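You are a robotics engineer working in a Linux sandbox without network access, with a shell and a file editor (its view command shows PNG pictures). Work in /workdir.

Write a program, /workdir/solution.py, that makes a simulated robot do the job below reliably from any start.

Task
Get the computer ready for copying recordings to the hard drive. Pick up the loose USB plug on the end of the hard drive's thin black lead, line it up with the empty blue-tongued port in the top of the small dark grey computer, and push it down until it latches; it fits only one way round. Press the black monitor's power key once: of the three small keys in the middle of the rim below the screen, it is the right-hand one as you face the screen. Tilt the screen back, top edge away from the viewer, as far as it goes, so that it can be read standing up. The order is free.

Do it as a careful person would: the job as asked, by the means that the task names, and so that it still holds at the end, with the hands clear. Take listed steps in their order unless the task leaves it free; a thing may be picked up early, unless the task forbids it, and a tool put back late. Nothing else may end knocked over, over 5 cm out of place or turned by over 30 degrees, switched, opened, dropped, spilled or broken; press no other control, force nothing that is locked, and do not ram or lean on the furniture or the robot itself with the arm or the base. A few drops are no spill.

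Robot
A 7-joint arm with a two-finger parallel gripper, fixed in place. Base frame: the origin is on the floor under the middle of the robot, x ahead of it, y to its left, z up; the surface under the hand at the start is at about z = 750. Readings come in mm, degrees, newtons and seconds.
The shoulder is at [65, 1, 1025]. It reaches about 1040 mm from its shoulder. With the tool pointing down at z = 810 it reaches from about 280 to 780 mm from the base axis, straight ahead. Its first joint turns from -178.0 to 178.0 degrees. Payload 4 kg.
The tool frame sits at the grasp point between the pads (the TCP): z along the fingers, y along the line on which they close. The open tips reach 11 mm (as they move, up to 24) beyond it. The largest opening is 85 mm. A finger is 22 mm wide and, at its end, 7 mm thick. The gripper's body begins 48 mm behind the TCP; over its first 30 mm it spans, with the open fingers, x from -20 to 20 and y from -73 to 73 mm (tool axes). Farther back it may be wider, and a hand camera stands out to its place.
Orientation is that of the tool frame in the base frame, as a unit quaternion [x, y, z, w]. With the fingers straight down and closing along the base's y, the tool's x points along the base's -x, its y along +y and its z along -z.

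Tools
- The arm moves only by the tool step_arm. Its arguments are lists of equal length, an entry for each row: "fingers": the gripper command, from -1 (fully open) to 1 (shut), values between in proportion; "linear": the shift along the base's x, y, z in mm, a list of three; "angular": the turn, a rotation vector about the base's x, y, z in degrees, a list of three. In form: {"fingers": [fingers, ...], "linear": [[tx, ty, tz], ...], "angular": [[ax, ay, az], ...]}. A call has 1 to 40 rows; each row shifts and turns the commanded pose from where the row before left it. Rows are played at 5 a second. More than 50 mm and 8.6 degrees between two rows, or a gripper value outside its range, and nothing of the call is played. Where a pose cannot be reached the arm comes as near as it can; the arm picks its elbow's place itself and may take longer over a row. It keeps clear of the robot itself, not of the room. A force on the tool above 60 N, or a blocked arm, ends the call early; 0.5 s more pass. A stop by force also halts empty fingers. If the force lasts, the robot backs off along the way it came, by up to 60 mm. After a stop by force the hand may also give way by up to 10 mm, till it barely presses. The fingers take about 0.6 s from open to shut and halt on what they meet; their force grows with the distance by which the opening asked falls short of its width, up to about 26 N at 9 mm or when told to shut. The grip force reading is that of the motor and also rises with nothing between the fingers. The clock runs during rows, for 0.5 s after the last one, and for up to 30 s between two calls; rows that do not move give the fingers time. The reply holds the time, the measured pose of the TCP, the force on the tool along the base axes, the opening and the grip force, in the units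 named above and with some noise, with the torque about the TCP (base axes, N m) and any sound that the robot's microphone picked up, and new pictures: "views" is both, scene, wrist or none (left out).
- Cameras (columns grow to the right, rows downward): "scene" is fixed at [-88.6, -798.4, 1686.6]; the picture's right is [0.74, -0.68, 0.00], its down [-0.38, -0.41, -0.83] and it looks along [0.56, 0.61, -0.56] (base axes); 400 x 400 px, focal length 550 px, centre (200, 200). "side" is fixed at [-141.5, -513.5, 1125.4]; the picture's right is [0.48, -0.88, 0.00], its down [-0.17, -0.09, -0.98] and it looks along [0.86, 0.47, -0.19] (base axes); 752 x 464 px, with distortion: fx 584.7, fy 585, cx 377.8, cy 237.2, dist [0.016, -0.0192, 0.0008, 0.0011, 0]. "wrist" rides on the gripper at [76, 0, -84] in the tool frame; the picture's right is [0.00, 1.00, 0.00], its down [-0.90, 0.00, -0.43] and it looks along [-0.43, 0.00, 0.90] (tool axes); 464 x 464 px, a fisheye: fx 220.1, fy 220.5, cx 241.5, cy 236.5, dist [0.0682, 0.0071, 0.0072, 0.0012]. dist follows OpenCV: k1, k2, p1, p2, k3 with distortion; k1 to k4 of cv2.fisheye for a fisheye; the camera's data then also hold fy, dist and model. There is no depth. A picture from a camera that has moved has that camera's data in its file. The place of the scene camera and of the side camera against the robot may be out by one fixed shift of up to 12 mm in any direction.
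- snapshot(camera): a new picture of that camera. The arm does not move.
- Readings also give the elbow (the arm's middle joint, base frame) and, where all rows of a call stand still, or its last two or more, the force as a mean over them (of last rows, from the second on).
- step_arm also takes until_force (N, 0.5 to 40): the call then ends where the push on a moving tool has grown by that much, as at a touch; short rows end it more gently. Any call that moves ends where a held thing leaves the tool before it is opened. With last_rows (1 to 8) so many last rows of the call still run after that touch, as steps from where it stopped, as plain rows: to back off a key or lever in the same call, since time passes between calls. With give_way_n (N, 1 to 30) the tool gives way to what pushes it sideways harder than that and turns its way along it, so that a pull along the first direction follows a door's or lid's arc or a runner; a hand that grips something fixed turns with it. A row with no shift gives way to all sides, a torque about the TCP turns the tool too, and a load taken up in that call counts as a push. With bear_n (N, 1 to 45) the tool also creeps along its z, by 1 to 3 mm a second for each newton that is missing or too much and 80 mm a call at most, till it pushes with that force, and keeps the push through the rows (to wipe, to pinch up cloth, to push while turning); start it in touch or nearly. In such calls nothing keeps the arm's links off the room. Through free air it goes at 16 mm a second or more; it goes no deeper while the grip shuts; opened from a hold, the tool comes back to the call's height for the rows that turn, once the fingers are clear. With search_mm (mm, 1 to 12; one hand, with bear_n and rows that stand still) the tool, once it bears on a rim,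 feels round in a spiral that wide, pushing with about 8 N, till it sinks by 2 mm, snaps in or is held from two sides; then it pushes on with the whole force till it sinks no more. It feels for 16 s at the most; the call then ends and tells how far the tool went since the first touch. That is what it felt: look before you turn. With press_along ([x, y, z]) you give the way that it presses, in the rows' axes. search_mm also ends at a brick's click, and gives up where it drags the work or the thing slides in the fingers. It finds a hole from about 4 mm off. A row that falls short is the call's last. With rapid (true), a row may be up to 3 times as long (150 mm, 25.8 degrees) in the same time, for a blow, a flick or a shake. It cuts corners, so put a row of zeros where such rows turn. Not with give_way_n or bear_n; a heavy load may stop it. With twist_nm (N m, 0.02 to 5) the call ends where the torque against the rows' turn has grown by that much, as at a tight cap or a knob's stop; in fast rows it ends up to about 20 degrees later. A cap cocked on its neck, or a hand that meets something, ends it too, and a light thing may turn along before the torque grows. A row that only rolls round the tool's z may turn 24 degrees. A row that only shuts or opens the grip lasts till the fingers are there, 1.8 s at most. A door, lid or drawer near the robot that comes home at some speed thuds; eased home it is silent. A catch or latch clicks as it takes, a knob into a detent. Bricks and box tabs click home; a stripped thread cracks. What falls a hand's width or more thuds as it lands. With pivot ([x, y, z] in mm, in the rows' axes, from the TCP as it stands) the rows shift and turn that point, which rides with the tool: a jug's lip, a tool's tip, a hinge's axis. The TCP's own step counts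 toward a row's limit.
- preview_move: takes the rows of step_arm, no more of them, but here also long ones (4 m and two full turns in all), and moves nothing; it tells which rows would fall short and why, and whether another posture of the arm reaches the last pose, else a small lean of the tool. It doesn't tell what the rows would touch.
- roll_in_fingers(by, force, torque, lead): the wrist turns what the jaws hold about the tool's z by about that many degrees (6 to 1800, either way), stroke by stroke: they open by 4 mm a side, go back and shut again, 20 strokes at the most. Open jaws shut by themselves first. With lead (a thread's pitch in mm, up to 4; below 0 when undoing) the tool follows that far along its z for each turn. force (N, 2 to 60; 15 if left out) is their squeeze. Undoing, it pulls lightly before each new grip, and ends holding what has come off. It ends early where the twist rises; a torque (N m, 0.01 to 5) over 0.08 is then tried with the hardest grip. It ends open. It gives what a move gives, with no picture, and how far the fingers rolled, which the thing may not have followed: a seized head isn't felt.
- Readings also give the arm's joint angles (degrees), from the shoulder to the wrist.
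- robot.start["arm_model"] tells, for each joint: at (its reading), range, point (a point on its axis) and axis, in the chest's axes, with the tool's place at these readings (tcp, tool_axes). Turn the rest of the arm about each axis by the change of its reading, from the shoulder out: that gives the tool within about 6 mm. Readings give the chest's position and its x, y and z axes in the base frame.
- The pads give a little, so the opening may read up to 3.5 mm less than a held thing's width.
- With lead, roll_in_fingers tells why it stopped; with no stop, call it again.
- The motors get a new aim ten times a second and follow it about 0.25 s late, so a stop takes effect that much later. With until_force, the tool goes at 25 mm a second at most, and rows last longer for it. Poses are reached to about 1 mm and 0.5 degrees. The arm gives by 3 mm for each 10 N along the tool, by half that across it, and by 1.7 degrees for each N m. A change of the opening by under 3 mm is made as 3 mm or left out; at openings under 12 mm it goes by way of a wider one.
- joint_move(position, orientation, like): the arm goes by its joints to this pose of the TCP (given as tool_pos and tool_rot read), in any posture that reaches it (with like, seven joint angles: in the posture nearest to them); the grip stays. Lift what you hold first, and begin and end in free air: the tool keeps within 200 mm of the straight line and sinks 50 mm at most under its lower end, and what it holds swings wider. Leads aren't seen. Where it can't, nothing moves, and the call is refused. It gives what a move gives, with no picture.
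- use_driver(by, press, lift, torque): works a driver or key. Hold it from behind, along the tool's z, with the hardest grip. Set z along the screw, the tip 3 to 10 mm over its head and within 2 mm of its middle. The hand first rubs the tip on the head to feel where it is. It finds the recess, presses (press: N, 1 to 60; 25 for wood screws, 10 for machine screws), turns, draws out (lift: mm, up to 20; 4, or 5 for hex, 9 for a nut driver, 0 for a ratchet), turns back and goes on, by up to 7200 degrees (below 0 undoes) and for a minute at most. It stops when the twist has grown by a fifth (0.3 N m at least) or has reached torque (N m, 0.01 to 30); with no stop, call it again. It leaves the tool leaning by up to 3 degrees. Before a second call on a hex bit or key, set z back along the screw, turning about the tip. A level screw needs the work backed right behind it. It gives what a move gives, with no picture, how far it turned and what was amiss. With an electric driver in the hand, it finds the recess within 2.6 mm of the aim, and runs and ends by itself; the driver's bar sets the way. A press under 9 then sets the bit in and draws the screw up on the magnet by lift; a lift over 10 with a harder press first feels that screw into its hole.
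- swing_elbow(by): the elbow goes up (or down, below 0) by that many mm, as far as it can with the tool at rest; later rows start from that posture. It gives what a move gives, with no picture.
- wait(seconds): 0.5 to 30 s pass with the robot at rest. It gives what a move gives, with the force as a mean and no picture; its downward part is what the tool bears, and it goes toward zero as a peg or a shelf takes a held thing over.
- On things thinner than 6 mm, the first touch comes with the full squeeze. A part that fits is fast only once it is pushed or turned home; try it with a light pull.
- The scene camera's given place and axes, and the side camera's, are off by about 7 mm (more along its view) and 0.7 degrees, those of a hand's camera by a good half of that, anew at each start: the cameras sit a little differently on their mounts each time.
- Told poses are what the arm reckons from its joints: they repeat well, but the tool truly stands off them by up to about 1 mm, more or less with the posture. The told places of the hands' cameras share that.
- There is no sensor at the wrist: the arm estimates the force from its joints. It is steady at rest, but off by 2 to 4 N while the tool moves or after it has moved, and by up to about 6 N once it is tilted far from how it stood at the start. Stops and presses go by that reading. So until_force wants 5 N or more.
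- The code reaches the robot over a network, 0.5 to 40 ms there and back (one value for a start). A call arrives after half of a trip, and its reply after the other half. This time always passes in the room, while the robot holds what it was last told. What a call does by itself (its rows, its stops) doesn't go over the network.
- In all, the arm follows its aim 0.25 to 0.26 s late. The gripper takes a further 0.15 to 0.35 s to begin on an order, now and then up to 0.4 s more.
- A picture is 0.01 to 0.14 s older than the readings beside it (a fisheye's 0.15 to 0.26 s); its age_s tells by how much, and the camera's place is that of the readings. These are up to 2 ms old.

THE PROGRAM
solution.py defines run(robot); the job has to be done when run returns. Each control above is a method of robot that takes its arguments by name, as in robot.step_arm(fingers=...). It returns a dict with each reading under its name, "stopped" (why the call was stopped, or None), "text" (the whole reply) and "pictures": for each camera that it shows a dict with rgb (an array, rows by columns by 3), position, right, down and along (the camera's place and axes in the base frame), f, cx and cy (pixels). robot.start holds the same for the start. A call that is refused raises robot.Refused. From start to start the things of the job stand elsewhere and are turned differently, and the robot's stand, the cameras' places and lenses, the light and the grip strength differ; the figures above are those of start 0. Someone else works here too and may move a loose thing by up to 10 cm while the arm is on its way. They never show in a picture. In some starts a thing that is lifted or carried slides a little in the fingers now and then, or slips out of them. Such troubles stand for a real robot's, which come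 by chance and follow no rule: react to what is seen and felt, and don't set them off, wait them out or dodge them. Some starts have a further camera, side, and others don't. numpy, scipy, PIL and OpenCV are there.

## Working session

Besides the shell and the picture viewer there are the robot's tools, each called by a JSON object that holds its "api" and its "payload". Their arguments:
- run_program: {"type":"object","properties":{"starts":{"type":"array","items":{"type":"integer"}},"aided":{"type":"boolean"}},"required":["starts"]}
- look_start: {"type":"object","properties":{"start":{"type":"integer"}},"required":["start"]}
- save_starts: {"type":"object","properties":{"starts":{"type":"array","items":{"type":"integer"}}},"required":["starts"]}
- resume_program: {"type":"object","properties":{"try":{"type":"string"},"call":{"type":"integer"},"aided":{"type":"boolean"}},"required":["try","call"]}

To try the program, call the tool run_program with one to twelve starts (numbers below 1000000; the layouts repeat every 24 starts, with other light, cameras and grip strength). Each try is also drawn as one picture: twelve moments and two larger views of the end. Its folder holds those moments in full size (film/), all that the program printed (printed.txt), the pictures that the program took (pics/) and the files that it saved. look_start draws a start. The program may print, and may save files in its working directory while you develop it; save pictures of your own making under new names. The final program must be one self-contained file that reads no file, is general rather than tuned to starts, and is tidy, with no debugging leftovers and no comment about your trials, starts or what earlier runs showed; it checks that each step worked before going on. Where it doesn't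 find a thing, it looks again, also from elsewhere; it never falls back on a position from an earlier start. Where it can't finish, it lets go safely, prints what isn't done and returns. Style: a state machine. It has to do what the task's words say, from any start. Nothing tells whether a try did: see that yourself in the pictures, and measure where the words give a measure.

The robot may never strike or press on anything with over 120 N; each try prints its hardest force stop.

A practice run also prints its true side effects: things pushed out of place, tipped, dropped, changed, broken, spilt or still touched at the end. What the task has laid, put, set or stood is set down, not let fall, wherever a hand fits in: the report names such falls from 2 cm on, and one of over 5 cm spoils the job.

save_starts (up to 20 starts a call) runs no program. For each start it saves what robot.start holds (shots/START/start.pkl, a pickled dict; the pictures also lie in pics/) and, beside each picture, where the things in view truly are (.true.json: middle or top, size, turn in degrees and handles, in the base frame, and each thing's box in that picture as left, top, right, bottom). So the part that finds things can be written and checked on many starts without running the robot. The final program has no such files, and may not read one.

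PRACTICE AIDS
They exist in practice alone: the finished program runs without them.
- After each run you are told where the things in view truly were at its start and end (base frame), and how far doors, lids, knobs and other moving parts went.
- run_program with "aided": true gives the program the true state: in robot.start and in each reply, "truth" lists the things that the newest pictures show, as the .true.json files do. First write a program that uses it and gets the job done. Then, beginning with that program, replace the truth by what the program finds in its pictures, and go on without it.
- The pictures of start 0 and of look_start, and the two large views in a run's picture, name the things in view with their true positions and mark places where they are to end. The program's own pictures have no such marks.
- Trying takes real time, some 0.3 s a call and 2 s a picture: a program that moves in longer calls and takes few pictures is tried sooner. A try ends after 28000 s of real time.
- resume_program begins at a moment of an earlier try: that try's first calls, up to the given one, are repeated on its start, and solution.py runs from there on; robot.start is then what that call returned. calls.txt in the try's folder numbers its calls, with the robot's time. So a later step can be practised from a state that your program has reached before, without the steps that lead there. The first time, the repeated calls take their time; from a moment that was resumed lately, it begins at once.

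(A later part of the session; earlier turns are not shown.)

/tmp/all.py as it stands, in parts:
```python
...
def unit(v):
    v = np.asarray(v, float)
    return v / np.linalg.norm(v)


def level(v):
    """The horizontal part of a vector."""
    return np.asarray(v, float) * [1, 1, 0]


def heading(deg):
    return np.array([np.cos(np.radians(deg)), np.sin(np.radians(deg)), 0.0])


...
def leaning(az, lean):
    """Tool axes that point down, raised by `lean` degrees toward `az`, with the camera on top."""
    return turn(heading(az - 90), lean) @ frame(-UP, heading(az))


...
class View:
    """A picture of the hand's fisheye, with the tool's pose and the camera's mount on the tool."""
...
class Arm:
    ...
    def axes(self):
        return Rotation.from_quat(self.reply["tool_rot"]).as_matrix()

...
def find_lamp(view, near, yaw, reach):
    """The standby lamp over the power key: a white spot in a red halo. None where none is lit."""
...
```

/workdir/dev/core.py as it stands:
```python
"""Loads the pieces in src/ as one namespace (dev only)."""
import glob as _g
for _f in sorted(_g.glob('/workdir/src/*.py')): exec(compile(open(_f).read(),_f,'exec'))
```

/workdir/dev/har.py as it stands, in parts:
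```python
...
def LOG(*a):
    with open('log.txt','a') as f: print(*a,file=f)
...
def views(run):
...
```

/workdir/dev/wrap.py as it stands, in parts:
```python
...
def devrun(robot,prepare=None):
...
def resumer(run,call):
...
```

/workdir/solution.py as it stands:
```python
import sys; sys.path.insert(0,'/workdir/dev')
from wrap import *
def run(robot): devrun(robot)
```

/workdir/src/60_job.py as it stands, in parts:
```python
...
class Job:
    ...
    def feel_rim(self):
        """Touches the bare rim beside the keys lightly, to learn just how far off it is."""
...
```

```bash
cd /workdir; sed -n '/== press_key call 477/,/== recover/p' runs/050_start44/log.txt | cut -c1-130;  for r in $(ls runs | grep -E '^0(43|49|50)'); do echo -n "${r:9} "; grep '# rim' runs/$r/log.txt | tail -3 | awk '{printf "%.1f:%.1f ",$3,$4}'; echo; done | paste - - -
```

```text
== press_key call 477
478 step_ 1087.6 [588.7, -367.9, 822.8] F [2.3, -1.5, 1.8] o 0.0 21.6 q [-62, 64, -5, 75, -66, 65, 133]   
479 step_ 1088.8 [594.7, -365.8, 823.1] F [0.3, -1.0, 2.3] o 0.0 22.3 q [-62, 64, -5, 74, -66, 65, 133]   
480 step_ 1090.5 [588.2, -370.0, 823.0] F [1.4, 1.2, 3.0] o 0.0 22.3 q [-62, 64, -5, 74, -65, 66, 133]  ['heard: click, click'] 
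481 step_ 1092.0 [537.8, -399.3, 853.0] F [2.4, -1.2, 1.4] o 0.0 21.4 q [-67, 61, -4, 74, -62, 71, 132]   
482 step_ 1094.3 [538.4, -398.5, 852.8] F [1.5, -0.6, 2.5] o 84.8 0.1 q [-67, 61, -4, 74, -62, 71, 132]   
483 step_ 1095.4 [538.4, -398.4, 852.8] F [1.5, -0.7, 2.7] o 84.8 0.1 q [-67, 61, -4, 74, -62, 71, 132]   PIC
  # plug [473.0, 240.0, 754.0] [750.0, 759.0] in tool [  49.  -582.6  282.3]
  # find_lamp [ 621.5 -346.6  825. ]
!! press_key the lamp has not changed
== recover call 483
1 1.9:-2.1 2.1:-0.3 2.3:1.2 	17 0.8:3.6 0.9:5.2 1.1:6.5 	18 1.2:2.0 1.5:3.3 1.6:5.1 
20 0.8:0.2 1.0:1.4 1.2:2.7 	22 -1.6:3.2 -0.4:3.1 -0.2:5.0 	23 -0.9:-0.0 -0.8:1.8 -0.7:4.0 
5 2.0:0.3 2.0:1.6 2.2:2.1 	9 0.6:1.1 0.8:2.9 1.0:4.6 	28 1.0:1.3 1.1:2.1 1.1:3.6 
39 2.0:1.1 2.1:2.2 2.3:3.5 	30 0.2:0.5 0.4:1.8 0.6:2.7 	31 2.2:2.0 2.8:2.7 2.9:4.4 
32 -1.0:1.6 0.1:2.2 0.4:4.0 	35 0.9:-2.4 1.8:-0.1 2.0:1.4 	37 -0.3:1.3 -0.3:2.4 -0.1:3.4 
38 3.0:1.8 3.6:3.2 3.8:4.2 	40 -0.5:0.4 -0.3:2.1 -0.2:3.5 	43 2.2:0.5 2.4:2.8 2.5:3.7 
44 0.2:0.6 1.3:1.6 1.4:3.3 	45 0.6:0.9 0.8:2.0 0.9:3.1 	46 2.7:2.6 3.2:3.7 3.4:5.1 
53 1.2:3.3 1.4:4.7 1.5:5.7 		
```

```bash
cd /workdir && ls runs/041_start10 | head; cat runs/041_start10/solution.py 2>/dev/null | head -50; grep -v -E '^[0-9]+ (step|joint)' runs/041_start10/log.txt | cut -c1-160 | head -50; python3 - <<'E'
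import sys; sys.path.insert(0,'dev')
from har import *
V=views('050_start44'); print(V[-1].T['monitor screen'], V[-1].T.get('monitor power key'))
E
```

```text
calls.txt
film
film.png
log.txt
pics
printed.txt
solution.py
states.pkl
views.pkl
import sys; sys.path.insert(0,'/workdir/dev')
from wrap import *
from core import *
def prep(job):
    resumer('040_start10',109)(job); a=job.arm; j=job
    def exp():
        a.aim=a.position,a.axes
        into=heading(j.facing); a.grip(0)
        a.go(j.key-5*into+1.5*heading(j.facing-90)+.5*UP-j.edge,step=15); F0=a.force
        def rep(c):
            T={t['name']:t for t in a.reply.get('truth',[])}
            v=View(a.reply['pictures']['wrist'],a.position,a.axes,a.mount); keep(v,'k')
            e=a.position+j.edge-j.key
            LOG('  #',c,'e',np.array([e@into,e@heading(j.facing-90),e[2]]),'F',round((F0-a.force)@into,1),round((a.force-F0)[2],1),'key',T.get('monitor power key',{}).get('now'),T.get('monitor screen',{}).get('now'),a.heard,find_lamp(v,j.key,j.facing,30) is not None); a.heard=''
        c=-5
        for d in [1]*15+[-1.5]*7:
            c+=d; a.rows([d/2*into]*2+[0*into]*3,np.zeros((5,3)),views='wrist'); rep(c)
    return exp
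def run(robot): devrun(robot,prep)
== exp call 0
  # -4 e [-4.5  1.8 -0. ] F -0.1 -0.1 key -0.0 0.0  True
  # -3 e [-2.9  1.5  0.2] F 0.4 -0.9 key -0.0 0.1  True
  # -2 e [-2.3  1.8 -0.1] F 1.6 -0.5 key 0.6 0.1  False
  # -1 e [-1.4  1.9 -0.1] F 2.8 -0.7 key 1.0 0.2 heard: click False
  # 0 e [-1.3  1.8 -0.1] F 3.6 -0.9 key 1.0 0.2  False
  # 1 e [-1.   1.8 -0.2] F 4.0 -0.8 key 1.0 0.3  False
  # 2 e [-0.6  1.7 -0.5] F 5.2 -1.1 key 1.0 0.6  False
  # 3 e [-0.4  1.7 -0.5] F 5.4 -1.0 key 1.0 0.6  False
  # 4 e [-0.1  1.6 -0.5] F 5.8 -1.1 key 1.0 0.7  False
  # 5 e [ 0.9  1.6 -0.8] F 5.9 -0.9 key 1.0 1.3  False
  # 6 e [ 2.   1.6 -1.3] F 6.1 -1.1 key 1.0 1.8  False
  # 7 e [ 2.6  1.6 -1.5] F 6.4 -1.0 key 1.0 2.1  False
  # 8 e [ 3.9  1.4 -1.8] F 6.5 -1.4 key 1.0 2.8  False
  # 9 e [ 4.8  1.2 -2. ] F 6.7 -1.6 key 1.0 3.3  False
  # 10 e [ 5.8  1.1 -2.2] F 6.2 -1.5 key 1.0 3.8  False
  # 8.5 e [6.7 0.6 0.2] F 4.6 -1.5 key 0.7 4.0 heard: click, click, click True
  # 7.0 e [6.7 0.3 0.7] F 2.5 -0.8 key 0.4 4.0  True
  # 5.5 e [ 6.1  0.3 -0. ] F 0.8 -1.5 key -0.0 4.0  False
  # 4.0 e [4.7 0.5 0.2] F 0.3 -2.1 key -0.0 4.0  False
  # 2.5 e [3.3 0.4 0.2] F 0.0 -2.3 key -0.0 4.0  False
  # 1.0 e [1.9 0.6 0.2] F 0.3 -2.2 key -0.0 4.0  False
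  # -0.5 e [0.4 0.5 0.4] F -0.0 -2.2 key -0.0 4.0  False
END ['the power key is not pressed', 'the screen is not tilted back']
{'name': 'monitor screen', 'centre': [636.0, -334.0, 962.0], 'moves': 'turns', 'axis': [0.51, -0.86, 0.0], 'pivot': [660.0, -320.0, 920.0], 'now': 0.3, 'shut_open': [-15.0, 4.0]} {'name': 'monitor power key', 'centre': [621.0, -348.0, 819.0], 'moves': 'slides', 'axis': [0.86, 0.51, 0.01], 'now': -0.0, 'shut_open': [0.0, 1.0]}
```

```bash
cd /workdir && cat > solution.py <<'E'
import sys; sys.path.insert(0,'/workdir/dev')
from wrap import *
from core import *
def prep(job):
    resumer('050_start44',477)(job); a=job.arm; j=job
    def exp():
        a.aim=a.position,a.axes; into=heading(j.facing); lit=True; ang=0.0; ang0=None
        rng=np.random.default_rng(0)
        for rep in range(3):
          for depth in (1.5,2.2,2.9,3.6,4.3):
            for name,nin,hold,nout in (('A',2,2,2),('B',1,1,1),('C',4,0,2),('D',2,0,2)):
                front=j.key+1.5*heading(j.facing-90)-j.edge+(0 if ang0 is None else (ang-ang0)*1.75)*into
                a.go(front-10*into,step=10); a.go(front-5*into,step=2)
                a.heard=''; d=((front-a.position)@into+depth)*into
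                rows=[d/nin]*nin+[0*d]*hold+[-2*d/nout]*nout
                a.rows(rows+[0*d],np.zeros((len(rows)+1,3)),views='wrist')
                T={t['name']:t for t in a.reply['truth']}; ang=T['monitor screen']['now']; ang0=ang if ang0 is None else ang0
                now=find_lamp(View(a.reply['pictures']['wrist'],a.position,a.axes,a.mount),j.key,j.facing,30) is not None
                LOG('  # K',name,depth,a.heard.count('click'),int(now!=lit),ang); lit=now
    return exp
def run(robot): devrun(robot,prep)
E
```

```text
(no output)
```

{"api": "resume_program", "payload": {"try": "050_start44", "call": 477, "aided": true}}

```text
start 44: the program ran to its end; ended at 1298 s after 180 calls; force stops 0; side effects: capo was pushed out of place; picture: runs/051_start44/film.png
truly, at the start (base frame, mm): hard drive plug middle [442.0, -159.0, 757.0], turned 33.0 degrees; small computer middle [916.0, 160.0, 815.0], turned -165.0 degrees; monitor screen middle [636.0, -334.0, 962.0], turned to 0.0 degrees (shut -15.0, open 4.0); side cutting pliers middle [353.0, -279.0, 757.0], turned -90.0 degrees; torn plain string sleeve middle [298.0, -419.0, 752.0], its own corners [[246.0, -384.0, 752.0], [258.0, -467.0, 752.0], [340.0, -471.0, 752.0], [343.0, -364.0, 752.0]], 100% lying open; felt pick middle [251.0, -479.0, 754.0], turned -90.0 degrees; opened string packet middle [366.0, -414.0, 755.0], turned -52.0 degrees; peach-dot string sleeve middle [338.0, -448.0, 752.0], its own corners [[284.0, -407.0, 752.0], [299.0, -504.0, 752.0], [394.0, -490.0, 752.0], [377.0, -390.0, 752.0]], 100% lying open; mahogany ukulele g string tuning peg middle [445.0, -348.0, 776.0], turned to -0.0 degrees (shut 0.0, open 360.0); long old black string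 middle [349.0, -465.0, 757.0]; mahogany ukulele g string middle [366.0, -566.0, 818.0], slid to 0.0 (shut 0.0, open 3.0); pliers handle middle [433.0, -278.0, 758.0], turned to -0.0 degrees (shut 0.0, open 62.0); nail clipper lever middle [437.0, -393.0, 768.0], turned to -0.0 degrees (shut 0.0, open 28.0); mahogany ukulele c string middle [376.0, -571.0, 818.0], slid to 0.0 (shut 0.0, open 3.0); mahogany ukulele c string tuning peg middle [460.0, -318.0, 768.0], turned to -0.0 degrees (shut 0.0, open 360.0)
truly, at the end (base frame, mm): hard drive plug middle [473.0, 240.0, 754.0], turned 141.0 degrees; small computer middle [916.0, 160.0, 815.0], turned -165.0 degrees; monitor power key middle [627.0, -344.0, 816.0], slid to -0.0 (shut 0.0, open 1.0); monitor screen middle [634.0, -335.0, 960.0], turned to 4.0 degrees (shut -15.0, open 4.0); monitor brighter key middle [616.0, -326.0, 816.0], slid to -0.0 (shut 0.0, open 1.0); monitor dimmer key middle [606.0, -308.0, 816.0], slid to -0.0 (shut 0.0, open 1.0); mahogany ukulele e string tuning peg middle [536.0, -355.0, 767.0], turned to -0.0 degrees (shut 0.0, open 360.0); monitor middle [660.0, -320.0, 844.0], turned -59.0 degrees; tuner display middle [516.0, -295.0, 800.0], turned to -0.0 degrees (shut -150.0, open 150.0); clip tuner middle [513.0, -304.0, 774.0], turned -26.0 degrees; mahogany ukulele g string tuning peg middle [445.0, -348.0, 776.0], turned to -0.0 degrees (shut 0.0, open 360.0); nail clipper lever middle [437.0, -393.0, 768.0], turned to -0.0 degrees (shut 0.0, open 28.0); nail clipper middle [436.0, -387.0, 756.0], turned -80.0 degrees; red-dot string sleeve middle [440.0, -453.0, 752.0], its own corners [[434.0, -401.0, 752.0], [387.0, -466.0, 752.0], [447.0, -506.0, 752.0], [493.0, -439.0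, 752.0]], 100% lying open; pliers handle middle [433.0, -278.0, 758.0], turned to -0.0 degrees (shut 0.0, open 62.0); medium white string offcut middle [422.0, -297.0, 752.0]
truly, parts that move: monitor screen turns from -15 (shut) to 4 (open) degrees: 0 at the start, 0 to 4 on the way, 4 at the end; mahogany ukulele g string tuning peg turns from 0 (shut) to 360 (open) degrees: -0 at the start, -0 to -0 on the way, -0 at the end; mahogany ukulele g string slides from 0 (shut) to 3 (open) mm: 0 at the start, 0 to 0 on the way, 0 at the end; pliers handle turns from 0 (shut) to 62 (open) degrees: -0 at the start, -0 to -0 on the way, -0 at the end; nail clipper lever turns from 0 (shut) to 28 (open) degrees: -0 at the start, -0 to -0 on the way, -0 at the end; mahogany ukulele c string slides from 0 (shut) to 3 (open) mm: 0 at the start, 0 to 0 on the way, 0 at the end; mahogany ukulele c string tuning peg turns from 0 (shut) to 360 (open) degrees: -0 at the start, -0 to -0 on the way, -0 at the end; tuner display turns from -150 (shut) to 150 (open) degrees: -0 at the start, -0 to -0 on the way, -0 at the end
END ['the plug is not latched in its port', 'the power key is not pressed', 'the screen is not tilted back']
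```

```bash
cd /workdir && grep '# K' runs/051_start44/log.txt | awk '{printf "%s%s c%s t%s %s | ",$3,$4,$5,$6,$7; if(NR%4==0)print ""}'
```

```text
A1.5 c1 t1 0.2 | B1.5 c1 t1 0.3 | C1.5 c0 t1 0.3 | D1.5 c1 t1 0.3 | 
A2.2 c1 t1 0.3 | B2.2 c1 t1 0.4 | C2.2 c1 t1 0.4 | D2.2 c1 t1 0.4 | 
A2.9 c1 t1 0.4 | B2.9 c1 t1 0.8 | C2.9 c1 t1 0.8 | D2.9 c1 t1 0.8 | 
A3.6 c1 t1 0.9 | B3.6 c1 t1 1.5 | C3.6 c1 t1 1.5 | D3.6 c1 t1 1.5 | 
A4.3 c1 t1 1.6 | B4.3 c1 t1 2.0 | C4.3 c1 t1 2.0 | D4.3 c1 t1 2.0 | 
A1.5 c1 t1 2.1 | B1.5 c1 t1 2.1 | C1.5 c0 t0 2.1 | D1.5 c0 t0 2.1 | 
A2.2 c1 t1 2.1 | B2.2 c2 t1 2.2 | C2.2 c1 t1 2.3 | D2.2 c0 t0 2.3 | 
A2.9 c1 t1 2.4 | B2.9 c1 t1 2.4 | C2.9 c0 t0 2.4 | D2.9 c1 t1 2.4 | 
A3.6 c1 t1 2.5 | B3.6 c1 t1 2.7 | C3.6 c0 t1 2.7 | D3.6 c0 t0 2.7 | 
A4.3 c3 t0 2.9 | B4.3 c2 t1 3.1 | C4.3 c1 t1 3.2 | D4.3 c1 t1 3.2 | 
A1.5 c0 t0 3.2 | B1.5 c0 t0 3.2 | C1.5 c0 t0 3.2 | D1.5 c0 t0 3.2 | 
A2.2 c0 t0 3.3 | B2.2 c1 t1 3.3 | C2.2 c0 t0 3.3 | D2.2 c0 t0 3.3 | 
A2.9 c0 t0 3.3 | B2.9 c1 t1 3.4 | C2.9 c0 t1 3.4 | D2.9 c1 t1 3.5 | 
A3.6 c1 t1 3.5 | B3.6 c1 t1 3.8 | C3.6 c0 t1 3.9 | D3.6 c0 t1 3.9 | 
A4.3 c1 t1 3.9 | B4.3 c1 t1 4.0 | C4.3 c0 t1 4.0 | D4.3 c1 t1 4.0 | 
```

```bash
cd /workdir && python3 - <<'E'
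s=open('solution.py').read()
s=s.replace("for rep in range(3):","for rep in range(10):").replace("(1.5,2.2,2.9,3.6,4.3)","(1.6,2.2,2.8)")
s=s.replace("(('A',2,2,2),('B',1,1,1),('C',4,0,2),('D',2,0,2))","(('A',2,2,2),('B',1,1,1),('E',1,0,1))")
s=s.replace("(0 if ang0 is None else (ang-ang0)*1.75)*into","(0 if ang0 is None else ang-ang0)*(1.75*into-.84*UP)")
open('solution.py','w').write(s)
E
```

```text
(no output)
```

{"api": "resume_program", "payload": {"try": "050_start30", "call": 1, "aided": true}}

```text
start 30: the program ran to its end; ended at 38 s after 16 calls; force stops 1, the hardest at 60 N; side effects: none; picture: runs/052_start30/film.png
truly, at the start (base frame, mm): hard drive plug middle [442.0, -209.0, 757.0], turned 33.0 degrees; small computer middle [901.0, 42.0, 815.0], turned -174.0 degrees; monitor power key middle [621.0, -398.0, 820.0], slid to -0.0 (shut 0.0, open 1.0); monitor screen middle [636.0, -384.0, 962.0], turned to 0.1 degrees (shut -15.0, open 4.0)
truly, at the end (base frame, mm): hard drive plug middle [442.0, -209.0, 757.0], turned 33.0 degrees; small computer middle [901.0, 42.0, 815.0], turned -174.0 degrees; monitor power key middle [633.0, -391.0, 816.0], slid to -0.0 (shut 0.0, open 1.0); monitor screen middle [641.0, -382.0, 960.0], turned to 3.9 degrees (shut -15.0, open 4.0)
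truly, parts that move: monitor power key slides from 0 (shut) to 1 (open) mm: -0 at the start, -0 to -0 on the way, -0 at the end; monitor screen turns from -15 (shut) to 4 (open) degrees: 0.1 at the start, 0.1 to 4 on the way, 3.9 at the end; tuner display turns from -150 (shut) to 150 (open) degrees: -0 at the start, -0 to -0 on the way, -0 at the end; monitor dimmer key slides from 0 (shut) to 1 (open) mm: -0 at the start, -0 to -0 on the way, -0 at the end; pliers handle turns from 0 (shut) to 62 (open) degrees: 0 at the start, 0 to 0 on the way, 0 at the end; monitor brighter key slides from 0 (shut) to 1 (open) mm: -0 at the start, -0 to -0 on the way, -0 at the end; tuner clip lever turns from -3 (shut) to 20 (open) degrees: -3.3 at the start, -3.3 to -3.3 on the way, -3.3 at the end; mahogany ukulele c string tuning peg turns from 0 (shut) to 360 (open) degrees: -0 at the start, -0 to -0 on the way, -0 at the end
exp stopped in row 4: the force on the tool passed its limit at 60 N (the readings a
find_key the monitor is not in sight
CRASH
```

{"api": "resume_program", "payload": {"try": "050_start44", "call": 477, "aided": true}}

```text
start 44: the program ran to its end; ended at 1387 s after 270 calls; force stops 0; side effects: capo was pushed out of place; picture: runs/053_start44/film.png
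truly, at the start (base frame, mm): hard drive plug middle [442.0, -159.0, 757.0], turned 33.0 degrees; small computer middle [916.0, 160.0, 815.0], turned -165.0 degrees; monitor screen middle [636.0, -334.0, 962.0], turned to 0.0 degrees (shut -15.0, open 4.0); side cutting pliers middle [353.0, -279.0, 757.0], turned -90.0 degrees; torn plain string sleeve middle [298.0, -419.0, 752.0], its own corners [[246.0, -384.0, 752.0], [258.0, -467.0, 752.0], [340.0, -471.0, 752.0], [343.0, -364.0, 752.0]], 100% lying open; felt pick middle [251.0, -479.0, 754.0], turned -90.0 degrees; opened string packet middle [366.0, -414.0, 755.0], turned -52.0 degrees; peach-dot string sleeve middle [338.0, -448.0, 752.0], its own corners [[284.0, -407.0, 752.0], [299.0, -504.0, 752.0], [394.0, -490.0, 752.0], [377.0, -390.0, 752.0]], 100% lying open; mahogany ukulele g string tuning peg middle [445.0, -348.0, 776.0], turned to -0.0 degrees (shut 0.0, open 360.0); long old black string middle [349.0, -465.0, 757.0]; mahogany ukulele g string middle [366.0, -566.0, 818.0], slid to 0.0 (shut 0.0, open 3.0); pliers handle middle [433.0, -278.0, 758.0], turned to -0.0 degrees (shut 0.0, open 62.0); nail clipper lever middle [437.0, -393.0, 768.0], turned to -0.0 degrees (shut 0.0, open 28.0); mahogany ukulele c string middle [376.0, -571.0, 818.0], slid to 0.0 (shut 0.0, open 3.0); mahogany ukulele c string tuning peg middle [460.0, -318.0, 768.0], turned to -0.0 degrees (shut 0.0, open 360.0)
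truly, at the end (base frame, mm): small computer middle [916.0, 160.0, 815.0], turned -165.0 degrees; monitor power key middle [627.0, -344.0, 816.0], slid to -0.0 (shut 0.0, open 1.0); monitor screen middle [634.0, -335.0, 960.0], turned to 4.0 degrees (shut -15.0, open 4.0); monitor brighter key middle [616.0, -326.0, 816.0], slid to -0.0 (shut 0.0, open 1.0); monitor dimmer key middle [606.0, -308.0, 816.0], slid to -0.0 (shut 0.0, open 1.0); mahogany ukulele e string tuning peg middle [536.0, -355.0, 767.0], turned to -0.0 degrees (shut 0.0, open 360.0); monitor middle [660.0, -320.0, 844.0], turned -59.0 degrees; tuner display middle [516.0, -295.0, 800.0], turned to -0.0 degrees (shut -150.0, open 150.0); clip tuner middle [513.0, -304.0, 774.0], turned -26.0 degrees; mahogany ukulele g string tuning peg middle [445.0, -348.0, 776.0], turned to -0.0 degrees (shut 0.0, open 360.0); nail clipper lever middle [437.0, -393.0, 768.0], turned to -0.0 degrees (shut 0.0, open 28.0); nail clipper middle [436.0, -387.0, 756.0], turned -80.0 degrees; red-dot string sleeve middle [440.0, -453.0, 752.0], its own corners [[434.0, -401.0, 752.0], [387.0, -466.0, 752.0], [447.0, -506.0, 752.0], [493.0, -439.0, 752.0]], 100% lying open; pliers handle middle [433.0, -278.0, 758.0], turned to -0.0 degrees (shut 0.0, open 62.0); medium white string offcut middle [422.0, -297.0, 752.0]; green-dot string sleeve middle [434.0, -506.0, 752.0], its own corners [[422.0, -439.0, 752.0], [365.0, -520.0, 752.0], [447.0, -573.0, 752.0], [503.0, -494.0, 752.0]], 100% lying open
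truly, parts that move: monitor screen turns from -15 (shut) to 4 (open) degrees: 0 at the start, 0 to 4 on the way, 4 at the end; mahogany ukulele g string tuning peg turns from 0 (shut) to 360 (open) degrees: -0 at the start, -0 to -0 on the way, -0 at the end; mahogany ukulele g string slides from 0 (shut) to 3 (open) mm: 0 at the start, 0 to 0 on the way, 0 at the end; pliers handle turns from 0 (shut) to 62 (open) degrees: -0 at the start, -0 to -0 on the way, -0 at the end; nail clipper lever turns from 0 (shut) to 28 (open) degrees: -0 at the start, -0 to -0 on the way, -0 at the end; mahogany ukulele c string slides from 0 (shut) to 3 (open) mm: 0 at the start, 0 to 0 on the way, 0 at the end; mahogany ukulele c string tuning peg turns from 0 (shut) to 360 (open) degrees: -0 at the start, -0 to -0 on the way, -0 at the end; monitor power key slides from 0 (shut) to 1 (open) mm: -0 at the start, -0 to -0 on the way, -0 at the end
END ['the plug is not latched in its port', 'the power key is not pressed', 'the screen is not tilted back']
```

```bash
cd /workdir && grep '# K' runs/053_start44/log.txt | awk '{printf "%s%s%s ",($5==1&&$6==1)?"":"*",$3,($5==1&&$6==1)?"":" c"$5"t"$6; if(NR%3==0)printf "| "; if(NR%9==0)print $7}'
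```

```text
A B *E c0t0 | *A c1t0 B E | *A c2t0 B E | 0.7
A *B c2t0 *E c0t0 | *A c1t0 B *E c0t0 | A B *E c0t1 | 1.2
*A c0t0 B *E c0t0 | A B *E c0t0 | A B *E c0t0 | 1.7
A B *E c0t0 | A B *E c0t0 | A B *E c0t0 | 2.3
A *B c2t1 *E c0t0 | A B E | A B E | 2.8
A *B c2t0 *E c0t0 | *A c0t1 B *E c0t0 | A B *E c0t1 | 3.1
*A c0t1 B *E c0t0 | *A c3t1 B *E c0t0 | A *B c2t1 *E c0t1 | 3.5
*A c0t0 *B c0t1 *E c0t0 | *A c3t1 B *E c0t0 | A *B c2t0 *E c0t1 | 3.9
*A c0t1 B *E c0t0 | A B *E c0t0 | A B *E c0t0 | 4.0
A B *E c0t0 | A *B c3t1 *E c0t0 | A B *E c0t0 | 4.0
```

```bash
cd /workdir && cat > dev/keyexp.py <<'E'
import sys; sys.path.insert(0,'/workdir/dev')
from wrap import *
from core import *
class Lab:
    def __init__(s,job):
        s.j=job; s.a=job.arm; s.into=heading(job.facing); s.lit=True; s.ang=s.ang0=0.15; s.axes=s.a.axes; s.a.aim=s.a.position,s.a.axes
    def rows(s,rows,**o):
        a=s.a; a.heard=''; a.rows(rows,np.zeros((len(rows),3)),views='wrist',**o)
        T={t['name']:t for t in a.reply['truth']}; s.ang=T['monitor screen']['now']; s.key=T.get('monitor power key',{}).get('now')
        now=find_lamp(View(a.reply['pictures']['wrist'],a.position,a.axes,a.mount),s.j.key,s.j.facing,30) is not None
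        t=int(now!=s.lit); s.lit=now
        return a.heard.count('click'),t
    def front(s,off=5,dz=0,dr=1.5):
        j,a=s.j,s.a
        if s.ang>1.0: s.reset()
        f=j.key+dr*heading(j.facing-90)+dz*UP-j.edge+(s.ang-s.ang0)*(1.75*s.into-.84*UP)
        a.go(f-10*s.into,s.axes,step=10); a.go(f-off*s.into,step=2)
        return (f-a.position)@s.into
    def reset(s):
        j,a=s.j,s.a; a.go(j.key_view,s.axes); rim=j.face+(MONITOR_TOP-11)*UP-j.edge
        a.go(rim-70*s.into,s.axes); a.go(rim-16*s.into,s.axes,10)
        for _ in range(30):
            a.rows([.5*s.into]*3+[0*s.into],np.zeros((4,3)),views='wrist')
            s.ang={t['name']:t for t in a.reply['truth']}['monitor screen']['now']
            if s.ang<0.1: break
        a.go(rim-70*s.into,s.axes,10); a.go(j.key_view,s.axes); s.rows([0*s.into])
E
cat > solution.py <<'E'
import sys; sys.path.insert(0,'/workdir/dev')
from keyexp import *
def prep(job):
    resumer('050_start44',477)(job)
    def exp():
        L=Lab(job); i=L.into
        for rep in range(7):
          for depth in (2.5,3.8):
            for nin in (1,3,12):
              for nout in (1,2,8):
                d=(L.front()+depth)*i
                r1=L.rows([d/nin]*nin); k=L.key; a1=L.ang
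                r2=L.rows([-(10 if nout<8 else 6)*i/nout]*nout)
                LOG('  # K',depth,nin,nout,*r1,k,a1,*r2)
    return exp
def run(robot): devrun(robot,prep)
E
```

```text
(no output)
```

{"api": "resume_program", "payload": {"try": "050_start44", "call": 477, "aided": true}}

```text
start 44: the program ran to its end; ended at 1819 s after 599 calls; force stops 0; side effects: capo was pushed out of place; picture: runs/054_start44/film.png
truly, at the start (base frame, mm): hard drive plug middle [442.0, -159.0, 757.0], turned 33.0 degrees; small computer middle [916.0, 160.0, 815.0], turned -165.0 degrees; monitor screen middle [636.0, -334.0, 962.0], turned to 0.0 degrees (shut -15.0, open 4.0); side cutting pliers middle [353.0, -279.0, 757.0], turned -90.0 degrees; torn plain string sleeve middle [298.0, -419.0, 752.0], its own corners [[246.0, -384.0, 752.0], [258.0, -467.0, 752.0], [340.0, -471.0, 752.0], [343.0, -364.0, 752.0]], 100% lying open; felt pick middle [251.0, -479.0, 754.0], turned -90.0 degrees; opened string packet middle [366.0, -414.0, 755.0], turned -52.0 degrees; peach-dot string sleeve middle [338.0, -448.0, 752.0], its own corners [[284.0, -407.0, 752.0], [299.0, -504.0, 752.0], [394.0, -490.0, 752.0], [377.0, -390.0, 752.0]], 100% lying open; mahogany ukulele g string tuning peg middle [445.0, -348.0, 776.0], turned to -0.0 degrees (shut 0.0, open 360.0); long old black string middle [349.0, -465.0, 757.0]; mahogany ukulele g string middle [366.0, -566.0, 818.0], slid to 0.0 (shut 0.0, open 3.0); pliers handle middle [433.0, -278.0, 758.0], turned to -0.0 degrees (shut 0.0, open 62.0); nail clipper lever middle [437.0, -393.0, 768.0], turned to -0.0 degrees (shut 0.0, open 28.0); mahogany ukulele c string middle [376.0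, -571.0, 818.0], slid to 0.0 (shut 0.0, open 3.0); mahogany ukulele c string tuning peg middle [460.0, -318.0, 768.0], turned to -0.0 degrees (shut 0.0, open 360.0)
truly, at the end (base frame, mm): small computer middle [916.0, 160.0, 815.0], turned -165.0 degrees; monitor power key middle [625.0, -347.0, 819.0], slid to -0.0 (shut 0.0, open 1.0); monitor screen middle [639.0, -333.0, 962.0], turned to 0.8 degrees (shut -15.0, open 4.0); monitor brighter key middle [614.0, -328.0, 819.0], slid to -0.0 (shut 0.0, open 1.0); monitor dimmer key middle [604.0, -310.0, 819.0], slid to -0.0 (shut 0.0, open 1.0); monitor middle [663.0, -319.0, 844.0], turned -59.0 degrees; tuner display middle [518.0, -294.0, 800.0], turned to -0.0 degrees (shut -150.0, open 150.0); clip tuner middle [515.0, -303.0, 774.0], turned -26.0 degrees; mahogany ukulele g string tuning peg middle [447.0, -348.0, 776.0], turned to -0.0 degrees (shut 0.0, open 360.0); nail clipper lever middle [438.0, -393.0, 768.0], turned to -0.0 degrees (shut 0.0, open 28.0); nail clipper middle [437.0, -387.0, 756.0], turned -82.0 degrees; red-dot string sleeve middle [440.0, -453.0, 752.0], its own corners [[434.0, -401.0, 752.0], [387.0, -466.0, 752.0], [447.0, -506.0, 752.0], [493.0, -439.0, 752.0]], 100% lying open; pliers handle middle [434.0, -278.0, 758.0], turned to -0.0 degrees (shut 0.0, open 62.0); medium white string offcut middle [422.0, -297.0, 752.0]; green-dot string sleeve middle [436.0, -506.0, 752.0], its own corners [[424.0, -439.0, 752.0], [366.0, -519.0, 752.0], [448.0, -572.0, 752.0], [505.0, -493.0, 752.0]], 100% lying open; opened string packet middle [366.0, -414.0, 755.0], turned -52.0 degrees
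truly, parts that move: monitor screen turns from -15 (shut) to 4 (open) degrees: 0 at the start, -0.3 to 1.2 on the way, 0.8 at the end; mahogany ukulele g string tuning peg turns from 0 (shut) to 360 (open) degrees: -0 at the start, -0 to -0 on the way, -0 at the end; mahogany ukulele g string slides from 0 (shut) to 3 (open) mm: 0 at the start, 0 to 0 on the way, 0 at the end; pliers handle turns from 0 (shut) to 62 (open) degrees: -0 at the start, -0 to -0 on the way, -0 at the end; nail clipper lever turns from 0 (shut) to 28 (open) degrees: -0 at the start, -0 to -0 on the way, -0 at the end; mahogany ukulele c string slides from 0 (shut) to 3 (open) mm: 0 at the start, 0 to 0 on the way, 0 at the end; mahogany ukulele c string tuning peg turns from 0 (shut) to 360 (open) degrees: -0 at the start, -0 to -0 on the way, -0 at the end; monitor power key slides from 0 (shut) to 1 (open) mm: -0 at the start, -0 to 1 on the way, -0 at the end
END ['the plug is not latched in its port', 'the power key is not pressed', 'the screen is not tilted back']
```

```bash
cd /workdir && cat > dev/ks.py <<'E'
import sys,collections
R=[l.split()[2:] for l in open(f'/workdir/runs/{sys.argv[1]}/log.txt') if '# K' in l]
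I=collections.defaultdict(list);O=collections.defaultdict(list)
for d,nin,nout,c,t,k,a,c2,t2 in R:
    I[d,nin].append(f'{c}{t}'+('' if k=='1.0' else f'({k})')); O[d,nout].append(c2+t2)
for k in I: print('in',k,' '.join(I[k]))
for k in O: print('out',k,' '.join(O[k]))
E
python3 dev/ks.py 054_start44
```

```text
in ('2.5', '1') 11 11 11 11(0.1) 11(0.3) 01(0.3) 00(-0.0) 00(-0.0) 00(-0.0) 01(-0.0) 00(-0.0) 10(-0.0) 00(-0.0) 00(-0.0) 00(-0.0) 00(-0.0) 00(-0.0) 00(-0.0) 00(-0.0) 00(-0.0) 00(-0.0)
in ('2.5', '3') 11 11(0.6) 11 01(0.4) 11(0.2) 01(0.2) 00(0.0) 00(0.1) 00(-0.0) 00(-0.0) 00(-0.0) 00(-0.0) 00(-0.0) 00(-0.0) 00(-0.0) 00(-0.0) 00(0.2) 00(-0.0) 00(-0.0) 00(-0.0) 00(-0.0)
in ('2.5', '12') 11 11 11(0.9) 00(-0.0) 11(0.7) 00(-0.0) 00(-0.0) 00(-0.0) 00(-0.0) 00(-0.0) 00(-0.0) 00(-0.0) 00(-0.0) 00(-0.0) 00(-0.0) 00(-0.0) 00(-0.0) 00(-0.0) 00(-0.0) 00(-0.0) 00(-0.0)
in ('3.8', '1') 11 11 11 11(0.7) 11(0.8) 11(0.5) 11(0.3) 11(0.2) 20(0.4) 11(0.5) 11(0.0) 01(-0.0) 01(-0.0) 20(0.0) 11(0.3) 11(0.3) 01(-0.0) 11(-0.0) 11(0.1) 21(-0.0) 11(0.0)
in ('3.8', '3') 11 11 11 10 11 11 11(0.4) 11(0.9) 11(0.6) 01(0.3) 00(0.4) 01(0.0) 00(-0.0) 11(0.3) 00(0.0) 11(0.4) 00(0.0) 01(0.1) 00(-0.0) 00(-0.0) 00(-0.0)
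in ('3.8', '12') 11(0.8) 11(0.9) 11 00(0.4) 01(0.4) 11(0.8) 00(0.1) 10(0.8) 00(0.2) 01(0.4) 00(-0.0) 00(0.0) 00(0.0) 00(-0.0) 00(-0.0) 00(0.2) 00(-0.0) 00(0.0) 00(0.1) 00(0.0) 00(0.2)
out ('2.5', '1') 00 00 00 00 00 00 00 00 00 00 00 00 00 00 00 00 00 00 00 00 00
out ('2.5', '2') 00 00 00 00 00 00 00 00 00 00 00 00 00 00 00 00 00 00 00 00 00
out ('2.5', '8') 00 00 00 01 00 00 00 00 00 00 00 00 00 00 00 00 00 00 00 00 00
out ('3.8', '1') 00 00 00 00 00 00 00 00 00 00 00 00 00 00 00 00 00 00 00 00 00
out ('3.8', '2') 00 00 00 00 00 00 00 00 00 00 00 00 00 00 00 00 00 00 00 00 00
out ('3.8', '8') 00 00 00 00 00 00 01 00 00 01 00 00 00 00 00 00 00 00 00 00 00
```

```bash
cd /workdir && python3 - <<'E'
s=open('dev/keyexp.py').read()
s=s.replace("a.go(j.key_view,s.axes); s.rows([0*s.into])","a.go(j.key_view,s.axes); j.feel_rim(); s.rows([0*s.into]); s.ang0=s.ang").replace("if s.ang>1.0","if s.ang>1.6").replace("if s.ang<0.1","if s.ang<0.3")
open('dev/keyexp.py','w').write(s)
E
cat > solution.py <<'E'
import sys; sys.path.insert(0,'/workdir/dev')
from keyexp import *
def prep(job):
    resumer('050_start44',477)(job)
    def exp():
        L=Lab(job); i=L.into
        for rep in range(20):
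          for depth in (3.5,5):
            for nin in (1,2,3):
                d=(L.front()+depth)*i
                r=L.rows([d/nin]*nin+[-14*i,0*i])
                LOG('  # K',depth,nin,*r,L.ang)
    return exp
def run(robot): devrun(robot,prep)
E
```

```text
(no output)
```

{"api": "resume_program", "payload": {"try": "050_start44", "call": 477, "aided": true}}

```text
start 44: the program ran to its end; ended at 1858 s after 642 calls; force stops 0; side effects: capo was pushed out of place; picture: runs/055_start44/film.png
truly, at the start (base frame, mm): hard drive plug middle [442.0, -159.0, 757.0], turned 33.0 degrees; small computer middle [916.0, 160.0, 815.0], turned -165.0 degrees; monitor screen middle [636.0, -334.0, 962.0], turned to 0.0 degrees (shut -15.0, open 4.0); side cutting pliers middle [353.0, -279.0, 757.0], turned -90.0 degrees; torn plain string sleeve middle [298.0, -419.0, 752.0], its own corners [[246.0, -384.0, 752.0], [258.0, -467.0, 752.0], [340.0, -471.0, 752.0], [343.0, -364.0, 752.0]], 100% lying open; felt pick middle [251.0, -479.0, 754.0], turned -90.0 degrees; opened string packet middle [366.0, -414.0, 755.0], turned -52.0 degrees; peach-dot string sleeve middle [338.0, -448.0, 752.0], its own corners [[284.0, -407.0, 752.0], [299.0, -504.0, 752.0], [394.0, -490.0, 752.0], [377.0, -390.0, 752.0]], 100% lying open; mahogany ukulele g string tuning peg middle [445.0, -348.0, 776.0], turned to -0.0 degrees (shut 0.0, open 360.0); long old black string middle [349.0, -465.0, 757.0]; mahogany ukulele g string middle [366.0, -566.0, 818.0], slid to 0.0 (shut 0.0, open 3.0); pliers handle middle [433.0, -278.0, 758.0], turned to -0.0 degrees (shut 0.0, open 62.0); nail clipper lever middle [437.0, -393.0, 768.0], turned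 to -0.0 degrees (shut 0.0, open 28.0); mahogany ukulele c string middle [376.0, -571.0, 818.0], slid to 0.0 (shut 0.0, open 3.0); mahogany ukulele c string tuning peg middle [460.0, -318.0, 768.0], turned to -0.0 degrees (shut 0.0, open 360.0)
truly, at the end (base frame, mm): small computer middle [916.0, 160.0, 815.0], turned -165.0 degrees; monitor power key middle [630.0, -345.0, 818.0], slid to -0.0 (shut 0.0, open 1.0); monitor screen middle [642.0, -333.0, 961.0], turned to 1.7 degrees (shut -15.0, open 4.0); monitor brighter key middle [619.0, -327.0, 818.0], slid to -0.0 (shut 0.0, open 1.0); monitor dimmer key middle [609.0, -309.0, 818.0], slid to -0.0 (shut 0.0, open 1.0); monitor middle [667.0, -318.0, 844.0], turned -59.0 degrees; tuner display middle [519.0, -294.0, 800.0], turned to -0.1 degrees (shut -150.0, open 150.0); clip tuner middle [516.0, -303.0, 774.0], turned -26.0 degrees; mahogany ukulele g string tuning peg middle [448.0, -347.0, 776.0], turned to -0.0 degrees (shut 0.0, open 360.0); nail clipper lever middle [438.0, -393.0, 768.0], turned to -0.0 degrees (shut 0.0, open 28.0); nail clipper middle [437.0, -386.0, 756.0], turned -84.0 degrees; red-dot string sleeve middle [440.0, -453.0, 752.0], its own corners [[435.0, -401.0, 752.0], [387.0, -466.0, 752.0], [447.0, -506.0, 752.0], [493.0, -439.0, 752.0]], 100% lying open; pliers handle middle [434.0, -278.0, 758.0], turned to -0.0 degrees (shut 0.0, open 62.0); medium white string offcut middle [422.0, -297.0, 752.0]; green-dot string sleeve middle [437.0, -505.0, 752.0], its own corners [[425.0, -438.0, 752.0], [368.0, -518.0, 752.0], [449.0, -572.0, 752.0], [506.0, -493.0, 752.0]], 100% lying open; opened string packet middle [366.0, -414.0, 755.0], turned -52.0 degrees
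truly, parts that move: monitor screen turns from -15 (shut) to 4 (open) degrees: 0 at the start, -0.3 to 2.1 on the way, 1.7 at the end; mahogany ukulele g string tuning peg turns from 0 (shut) to 360 (open) degrees: -0 at the start, -0 to -0 on the way, -0 at the end; mahogany ukulele g string slides from 0 (shut) to 3 (open) mm: 0 at the start, 0 to 0 on the way, 0 at the end; pliers handle turns from 0 (shut) to 62 (open) degrees: -0 at the start, -0 to -0 on the way, -0 at the end; nail clipper lever turns from 0 (shut) to 28 (open) degrees: -0 at the start, -0 to -0 on the way, -0 at the end; mahogany ukulele c string slides from 0 (shut) to 3 (open) mm: 0 at the start, 0 to 0 on the way, 0 at the end; mahogany ukulele c string tuning peg turns from 0 (shut) to 360 (open) degrees: -0 at the start, -0 to -0 on the way, -0 at the end; monitor power key slides from 0 (shut) to 1 (open) mm: -0 at the start, -0 to -0 on the way, -0 at the end
END ['the plug is not latched in its port', 'the power key is not pressed', 'the screen is not tilted back']
```

```bash
cd /workdir && cat > dev/ks.py <<'E'
import sys,collections
R=[l.split()[2:] for l in open(f'/workdir/runs/{sys.argv[1]}/log.txt') if '# K' in l]
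I=collections.defaultdict(list)
for r in R: I[tuple(r[:-3])].append(r[-3]+r[-2])
for k in I: print(k,' '.join(I[k]))
print(' '.join(r[-1] for r in R[:24]))
E
python3 dev/ks.py $(ls runs | tail -1)
```

```text
('3.5', '1') 11 20 20 11 11 11 20 21 11 20 20 11 11 11 21 11 11 11 11 11
('3.5', '2') 11 11 11 11 11 11 11 11 20 11 11 11 11 10 11 11 11 11 11 11
('3.5', '3') 11 11 11 11 11 11 11 11 11 11 11 11 01 10 11 20 11 11 11 01
('5', '1') 11 11 20 11 21 11 11 11 11 11 11 11 11 11 21 11 20 11 11 11
('5', '2') 11 11 11 11 11 11 11 11 11 11 11 11 11 11 11 11 11 11 11 11
('5', '3') 11 11 11 11 11 11 11 11 11 20 20 11 11 11 11 11 11 11 11 11
0.3 0.3 0.4 0.7 0.8 0.9 0.9 0.9 0.9 1.1 1.1 1.2 1.2 1.3 1.3 1.7 0.6 0.7 0.9 0.9 1.0 1.4 1.4 1.5
```

```bash
cd /workdir && cat > solution.py <<'E'
import sys; sys.path.insert(0,'/workdir/dev')
from keyexp import *
def prep(job):
    resumer('050_start44',477)(job)
    def exp():
        L=Lab(job); i=L.into; j=job
        def pose(off,lean):
            L.a.go(j.key_view,L.axes)
            L.axes=leaning(j.facing+off,lean); j.edge=L.axes@np.array([11,4*np.sign(off),FINGERTIP])
            j.key_view=j.key-70*unit(level(L.axes[:,2]))+30*UP-j.edge
            L.a.go(j.key_view,L.axes); j.feel_rim(); L.rows([0*i]); L.ang0=L.ang
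        for off,lean,vs in ((0,60,((-2,1.5),(2,1.5),(0,-2),(0,5))),(20,60,((0,1.5),)),(0,70,((0,1.5),)),(0,45,((0,1.5),))):
          pose(off,lean)
          for rep in range(22):
            for dz,dr in vs:
                d=(L.front(5,dz,dr)+3.5)*i
                r=L.rows([d,-14*i,0*i])
                LOG('  # K',off,lean,dz,dr,*r,L.ang)
    return exp
def run(robot): devrun(robot,prep)
E
```

```text
(no output)
```

{"api": "resume_program", "payload": {"try": "050_start44", "call": 477, "aided": true}}

```text
start 44: the program ran to its end; ended at 2188 s after 932 calls; force stops 0; side effects: capo was pushed out of place; picture: runs/056_start44/film.png
truly, at the start (base frame, mm): hard drive plug middle [442.0, -159.0, 757.0], turned 33.0 degrees; small computer middle [916.0, 160.0, 815.0], turned -165.0 degrees; monitor screen middle [636.0, -334.0, 962.0], turned to 0.0 degrees (shut -15.0, open 4.0); side cutting pliers middle [353.0, -279.0, 757.0], turned -90.0 degrees; torn plain string sleeve middle [298.0, -419.0, 752.0], its own corners [[246.0, -384.0, 752.0], [258.0, -467.0, 752.0], [340.0, -471.0, 752.0], [343.0, -364.0, 752.0]], 100% lying open; felt pick middle [251.0, -479.0, 754.0], turned -90.0 degrees; opened string packet middle [366.0, -414.0, 755.0], turned -52.0 degrees; peach-dot string sleeve middle [338.0, -448.0, 752.0], its own corners [[284.0, -407.0, 752.0], [299.0, -504.0, 752.0], [394.0, -490.0, 752.0], [377.0, -390.0, 752.0]], 100% lying open; mahogany ukulele g string tuning peg middle [445.0, -348.0, 776.0], turned to -0.0 degrees (shut 0.0, open 360.0); long old black string middle [349.0, -465.0, 757.0]; mahogany ukulele g string middle [366.0, -566.0, 818.0], slid to 0.0 (shut 0.0, open 3.0); pliers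 handle middle [433.0, -278.0, 758.0], turned to -0.0 degrees (shut 0.0, open 62.0); nail clipper lever middle [437.0, -393.0, 768.0], turned to -0.0 degrees (shut 0.0, open 28.0); mahogany ukulele c string middle [376.0, -571.0, 818.0], slid to 0.0 (shut 0.0, open 3.0); mahogany ukulele c string tuning peg middle [460.0, -318.0, 768.0], turned to -0.0 degrees (shut 0.0, open 360.0)
truly, at the end (base frame, mm): small computer middle [916.0, 160.0, 815.0], turned -165.0 degrees; monitor power key middle [632.0, -345.0, 818.0], slid to -0.0 (shut 0.0, open 1.0); monitor screen middle [644.0, -332.0, 961.0], turned to 1.4 degrees (shut -15.0, open 4.0); monitor brighter key middle [621.0, -326.0, 818.0], slid to -0.0 (shut 0.0, open 1.0); monitor dimmer key middle [610.0, -309.0, 818.0], slid to -0.0 (shut 0.0, open 1.0); monitor middle [669.0, -318.0, 844.0], turned -59.0 degrees; mahogany ukulele a string tuning peg middle [521.0, -384.0, 776.0], turned to -0.0 degrees (shut 0.0, open 360.0); tuner display middle [516.0, -293.0, 800.0], turned to -0.1 degrees (shut -150.0, open 150.0); clip tuner middle [513.0, -302.0, 774.0], turned -26.0 degrees; mahogany ukulele g string tuning peg middle [446.0, -347.0, 776.0], turned to 0.0 degrees (shut 0.0, open 360.0); nail clipper lever middle [438.0, -392.0, 768.0], turned to -0.0 degrees (shut 0.0, open 28.0); nail clipper middle [438.0, -386.0, 756.0], turned -85.0 degrees; red-dot string sleeve middle [440.0, -453.0, 752.0], its own corners [[435.0, -401.0, 752.0], [387.0, -466.0, 752.0], [447.0, -506.0, 752.0], [493.0, -439.0, 752.0]], 100% lying open; pliers handle middle [434.0, -277.0, 758.0], turned to -0.0 degrees (shut 0.0, open 62.0); green-dot string sleeve middle [438.0, -505.0, 752.0], its own corners [[426.0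, -438.0, 752.0], [368.0, -518.0, 752.0], [450.0, -571.0, 752.0], [507.0, -493.0, 752.0]], 100% lying open; opened string packet middle [367.0, -414.0, 755.0], turned -52.0 degrees
truly, parts that move: monitor screen turns from -15 (shut) to 4 (open) degrees: 0 at the start, -0.1 to 2 on the way, 1.4 at the end; mahogany ukulele g string tuning peg turns from 0 (shut) to 360 (open) degrees: -0 at the start, -0 to -0 on the way, 0 at the end; mahogany ukulele g string slides from 0 (shut) to 3 (open) mm: 0 at the start, 0 to 0 on the way, 0 at the end; pliers handle turns from 0 (shut) to 62 (open) degrees: -0 at the start, -0 to -0 on the way, -0 at the end; nail clipper lever turns from 0 (shut) to 28 (open) degrees: -0 at the start, -0 to -0 on the way, -0 at the end; mahogany ukulele c string slides from 0 (shut) to 3 (open) mm: 0 at the start, 0 to 0 on the way, 0 at the end; mahogany ukulele c string tuning peg turns from 0 (shut) to 360 (open) degrees: -0 at the start, -0 to -0 on the way, 0 at the end; monitor power key slides from 0 (shut) to 1 (open) mm: -0 at the start, -0 to -0 on the way, -0 at the end
END ['the plug is not latched in its port', 'the power key is not pressed', 'the screen is not tilted back']
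```

```bash
cd /workdir && python3 dev/ks.py $(ls runs | tail -1)
```

```text
('0', '60', '-2', '1.5') 21 11 11 11 11 11 20 11 11 11 11 11 20 11 11 11 11 21 20 11 20 11
('0', '60', '2', '1.5') 11 10 11 11 01 10 11 11 11 11 11 11 00 11 01 21 10 11 11 11 11 11
('0', '60', '0', '-2') 11 11 20 11 20 11 11 20 11 11 20 11 11 11 20 11 20 11 01 20 11 11
('0', '60', '0', '5') 01 21 10 11 11 11 20 11 11 11 11 01 20 11 20 11 20 11 11 11 11 11
('20', '60', '0', '1.5') 11 11 11 11 11 11 11 11 11 11 11 11 11 11 11 11 11 01 01 11 11 11
('0', '70', '0', '1.5') 21 11 11 10 20 11 11 11 11 11 11 11 11 11 11 11 01 11 11 20 11 11
('0', '45', '0', '1.5') 20 11 11 11 11 11 11 21 11 11 20 11 11 20 10 11 11 11 20 20 20 20
0.3 0.4 0.5 0.5 0.7 0.7 0.9 1.0 1.2 1.2 1.2 1.4 1.6 1.9 0.5 0.6 0.7 0.7 0.7 0.8 0.9 0.9 1.0 1.1
```

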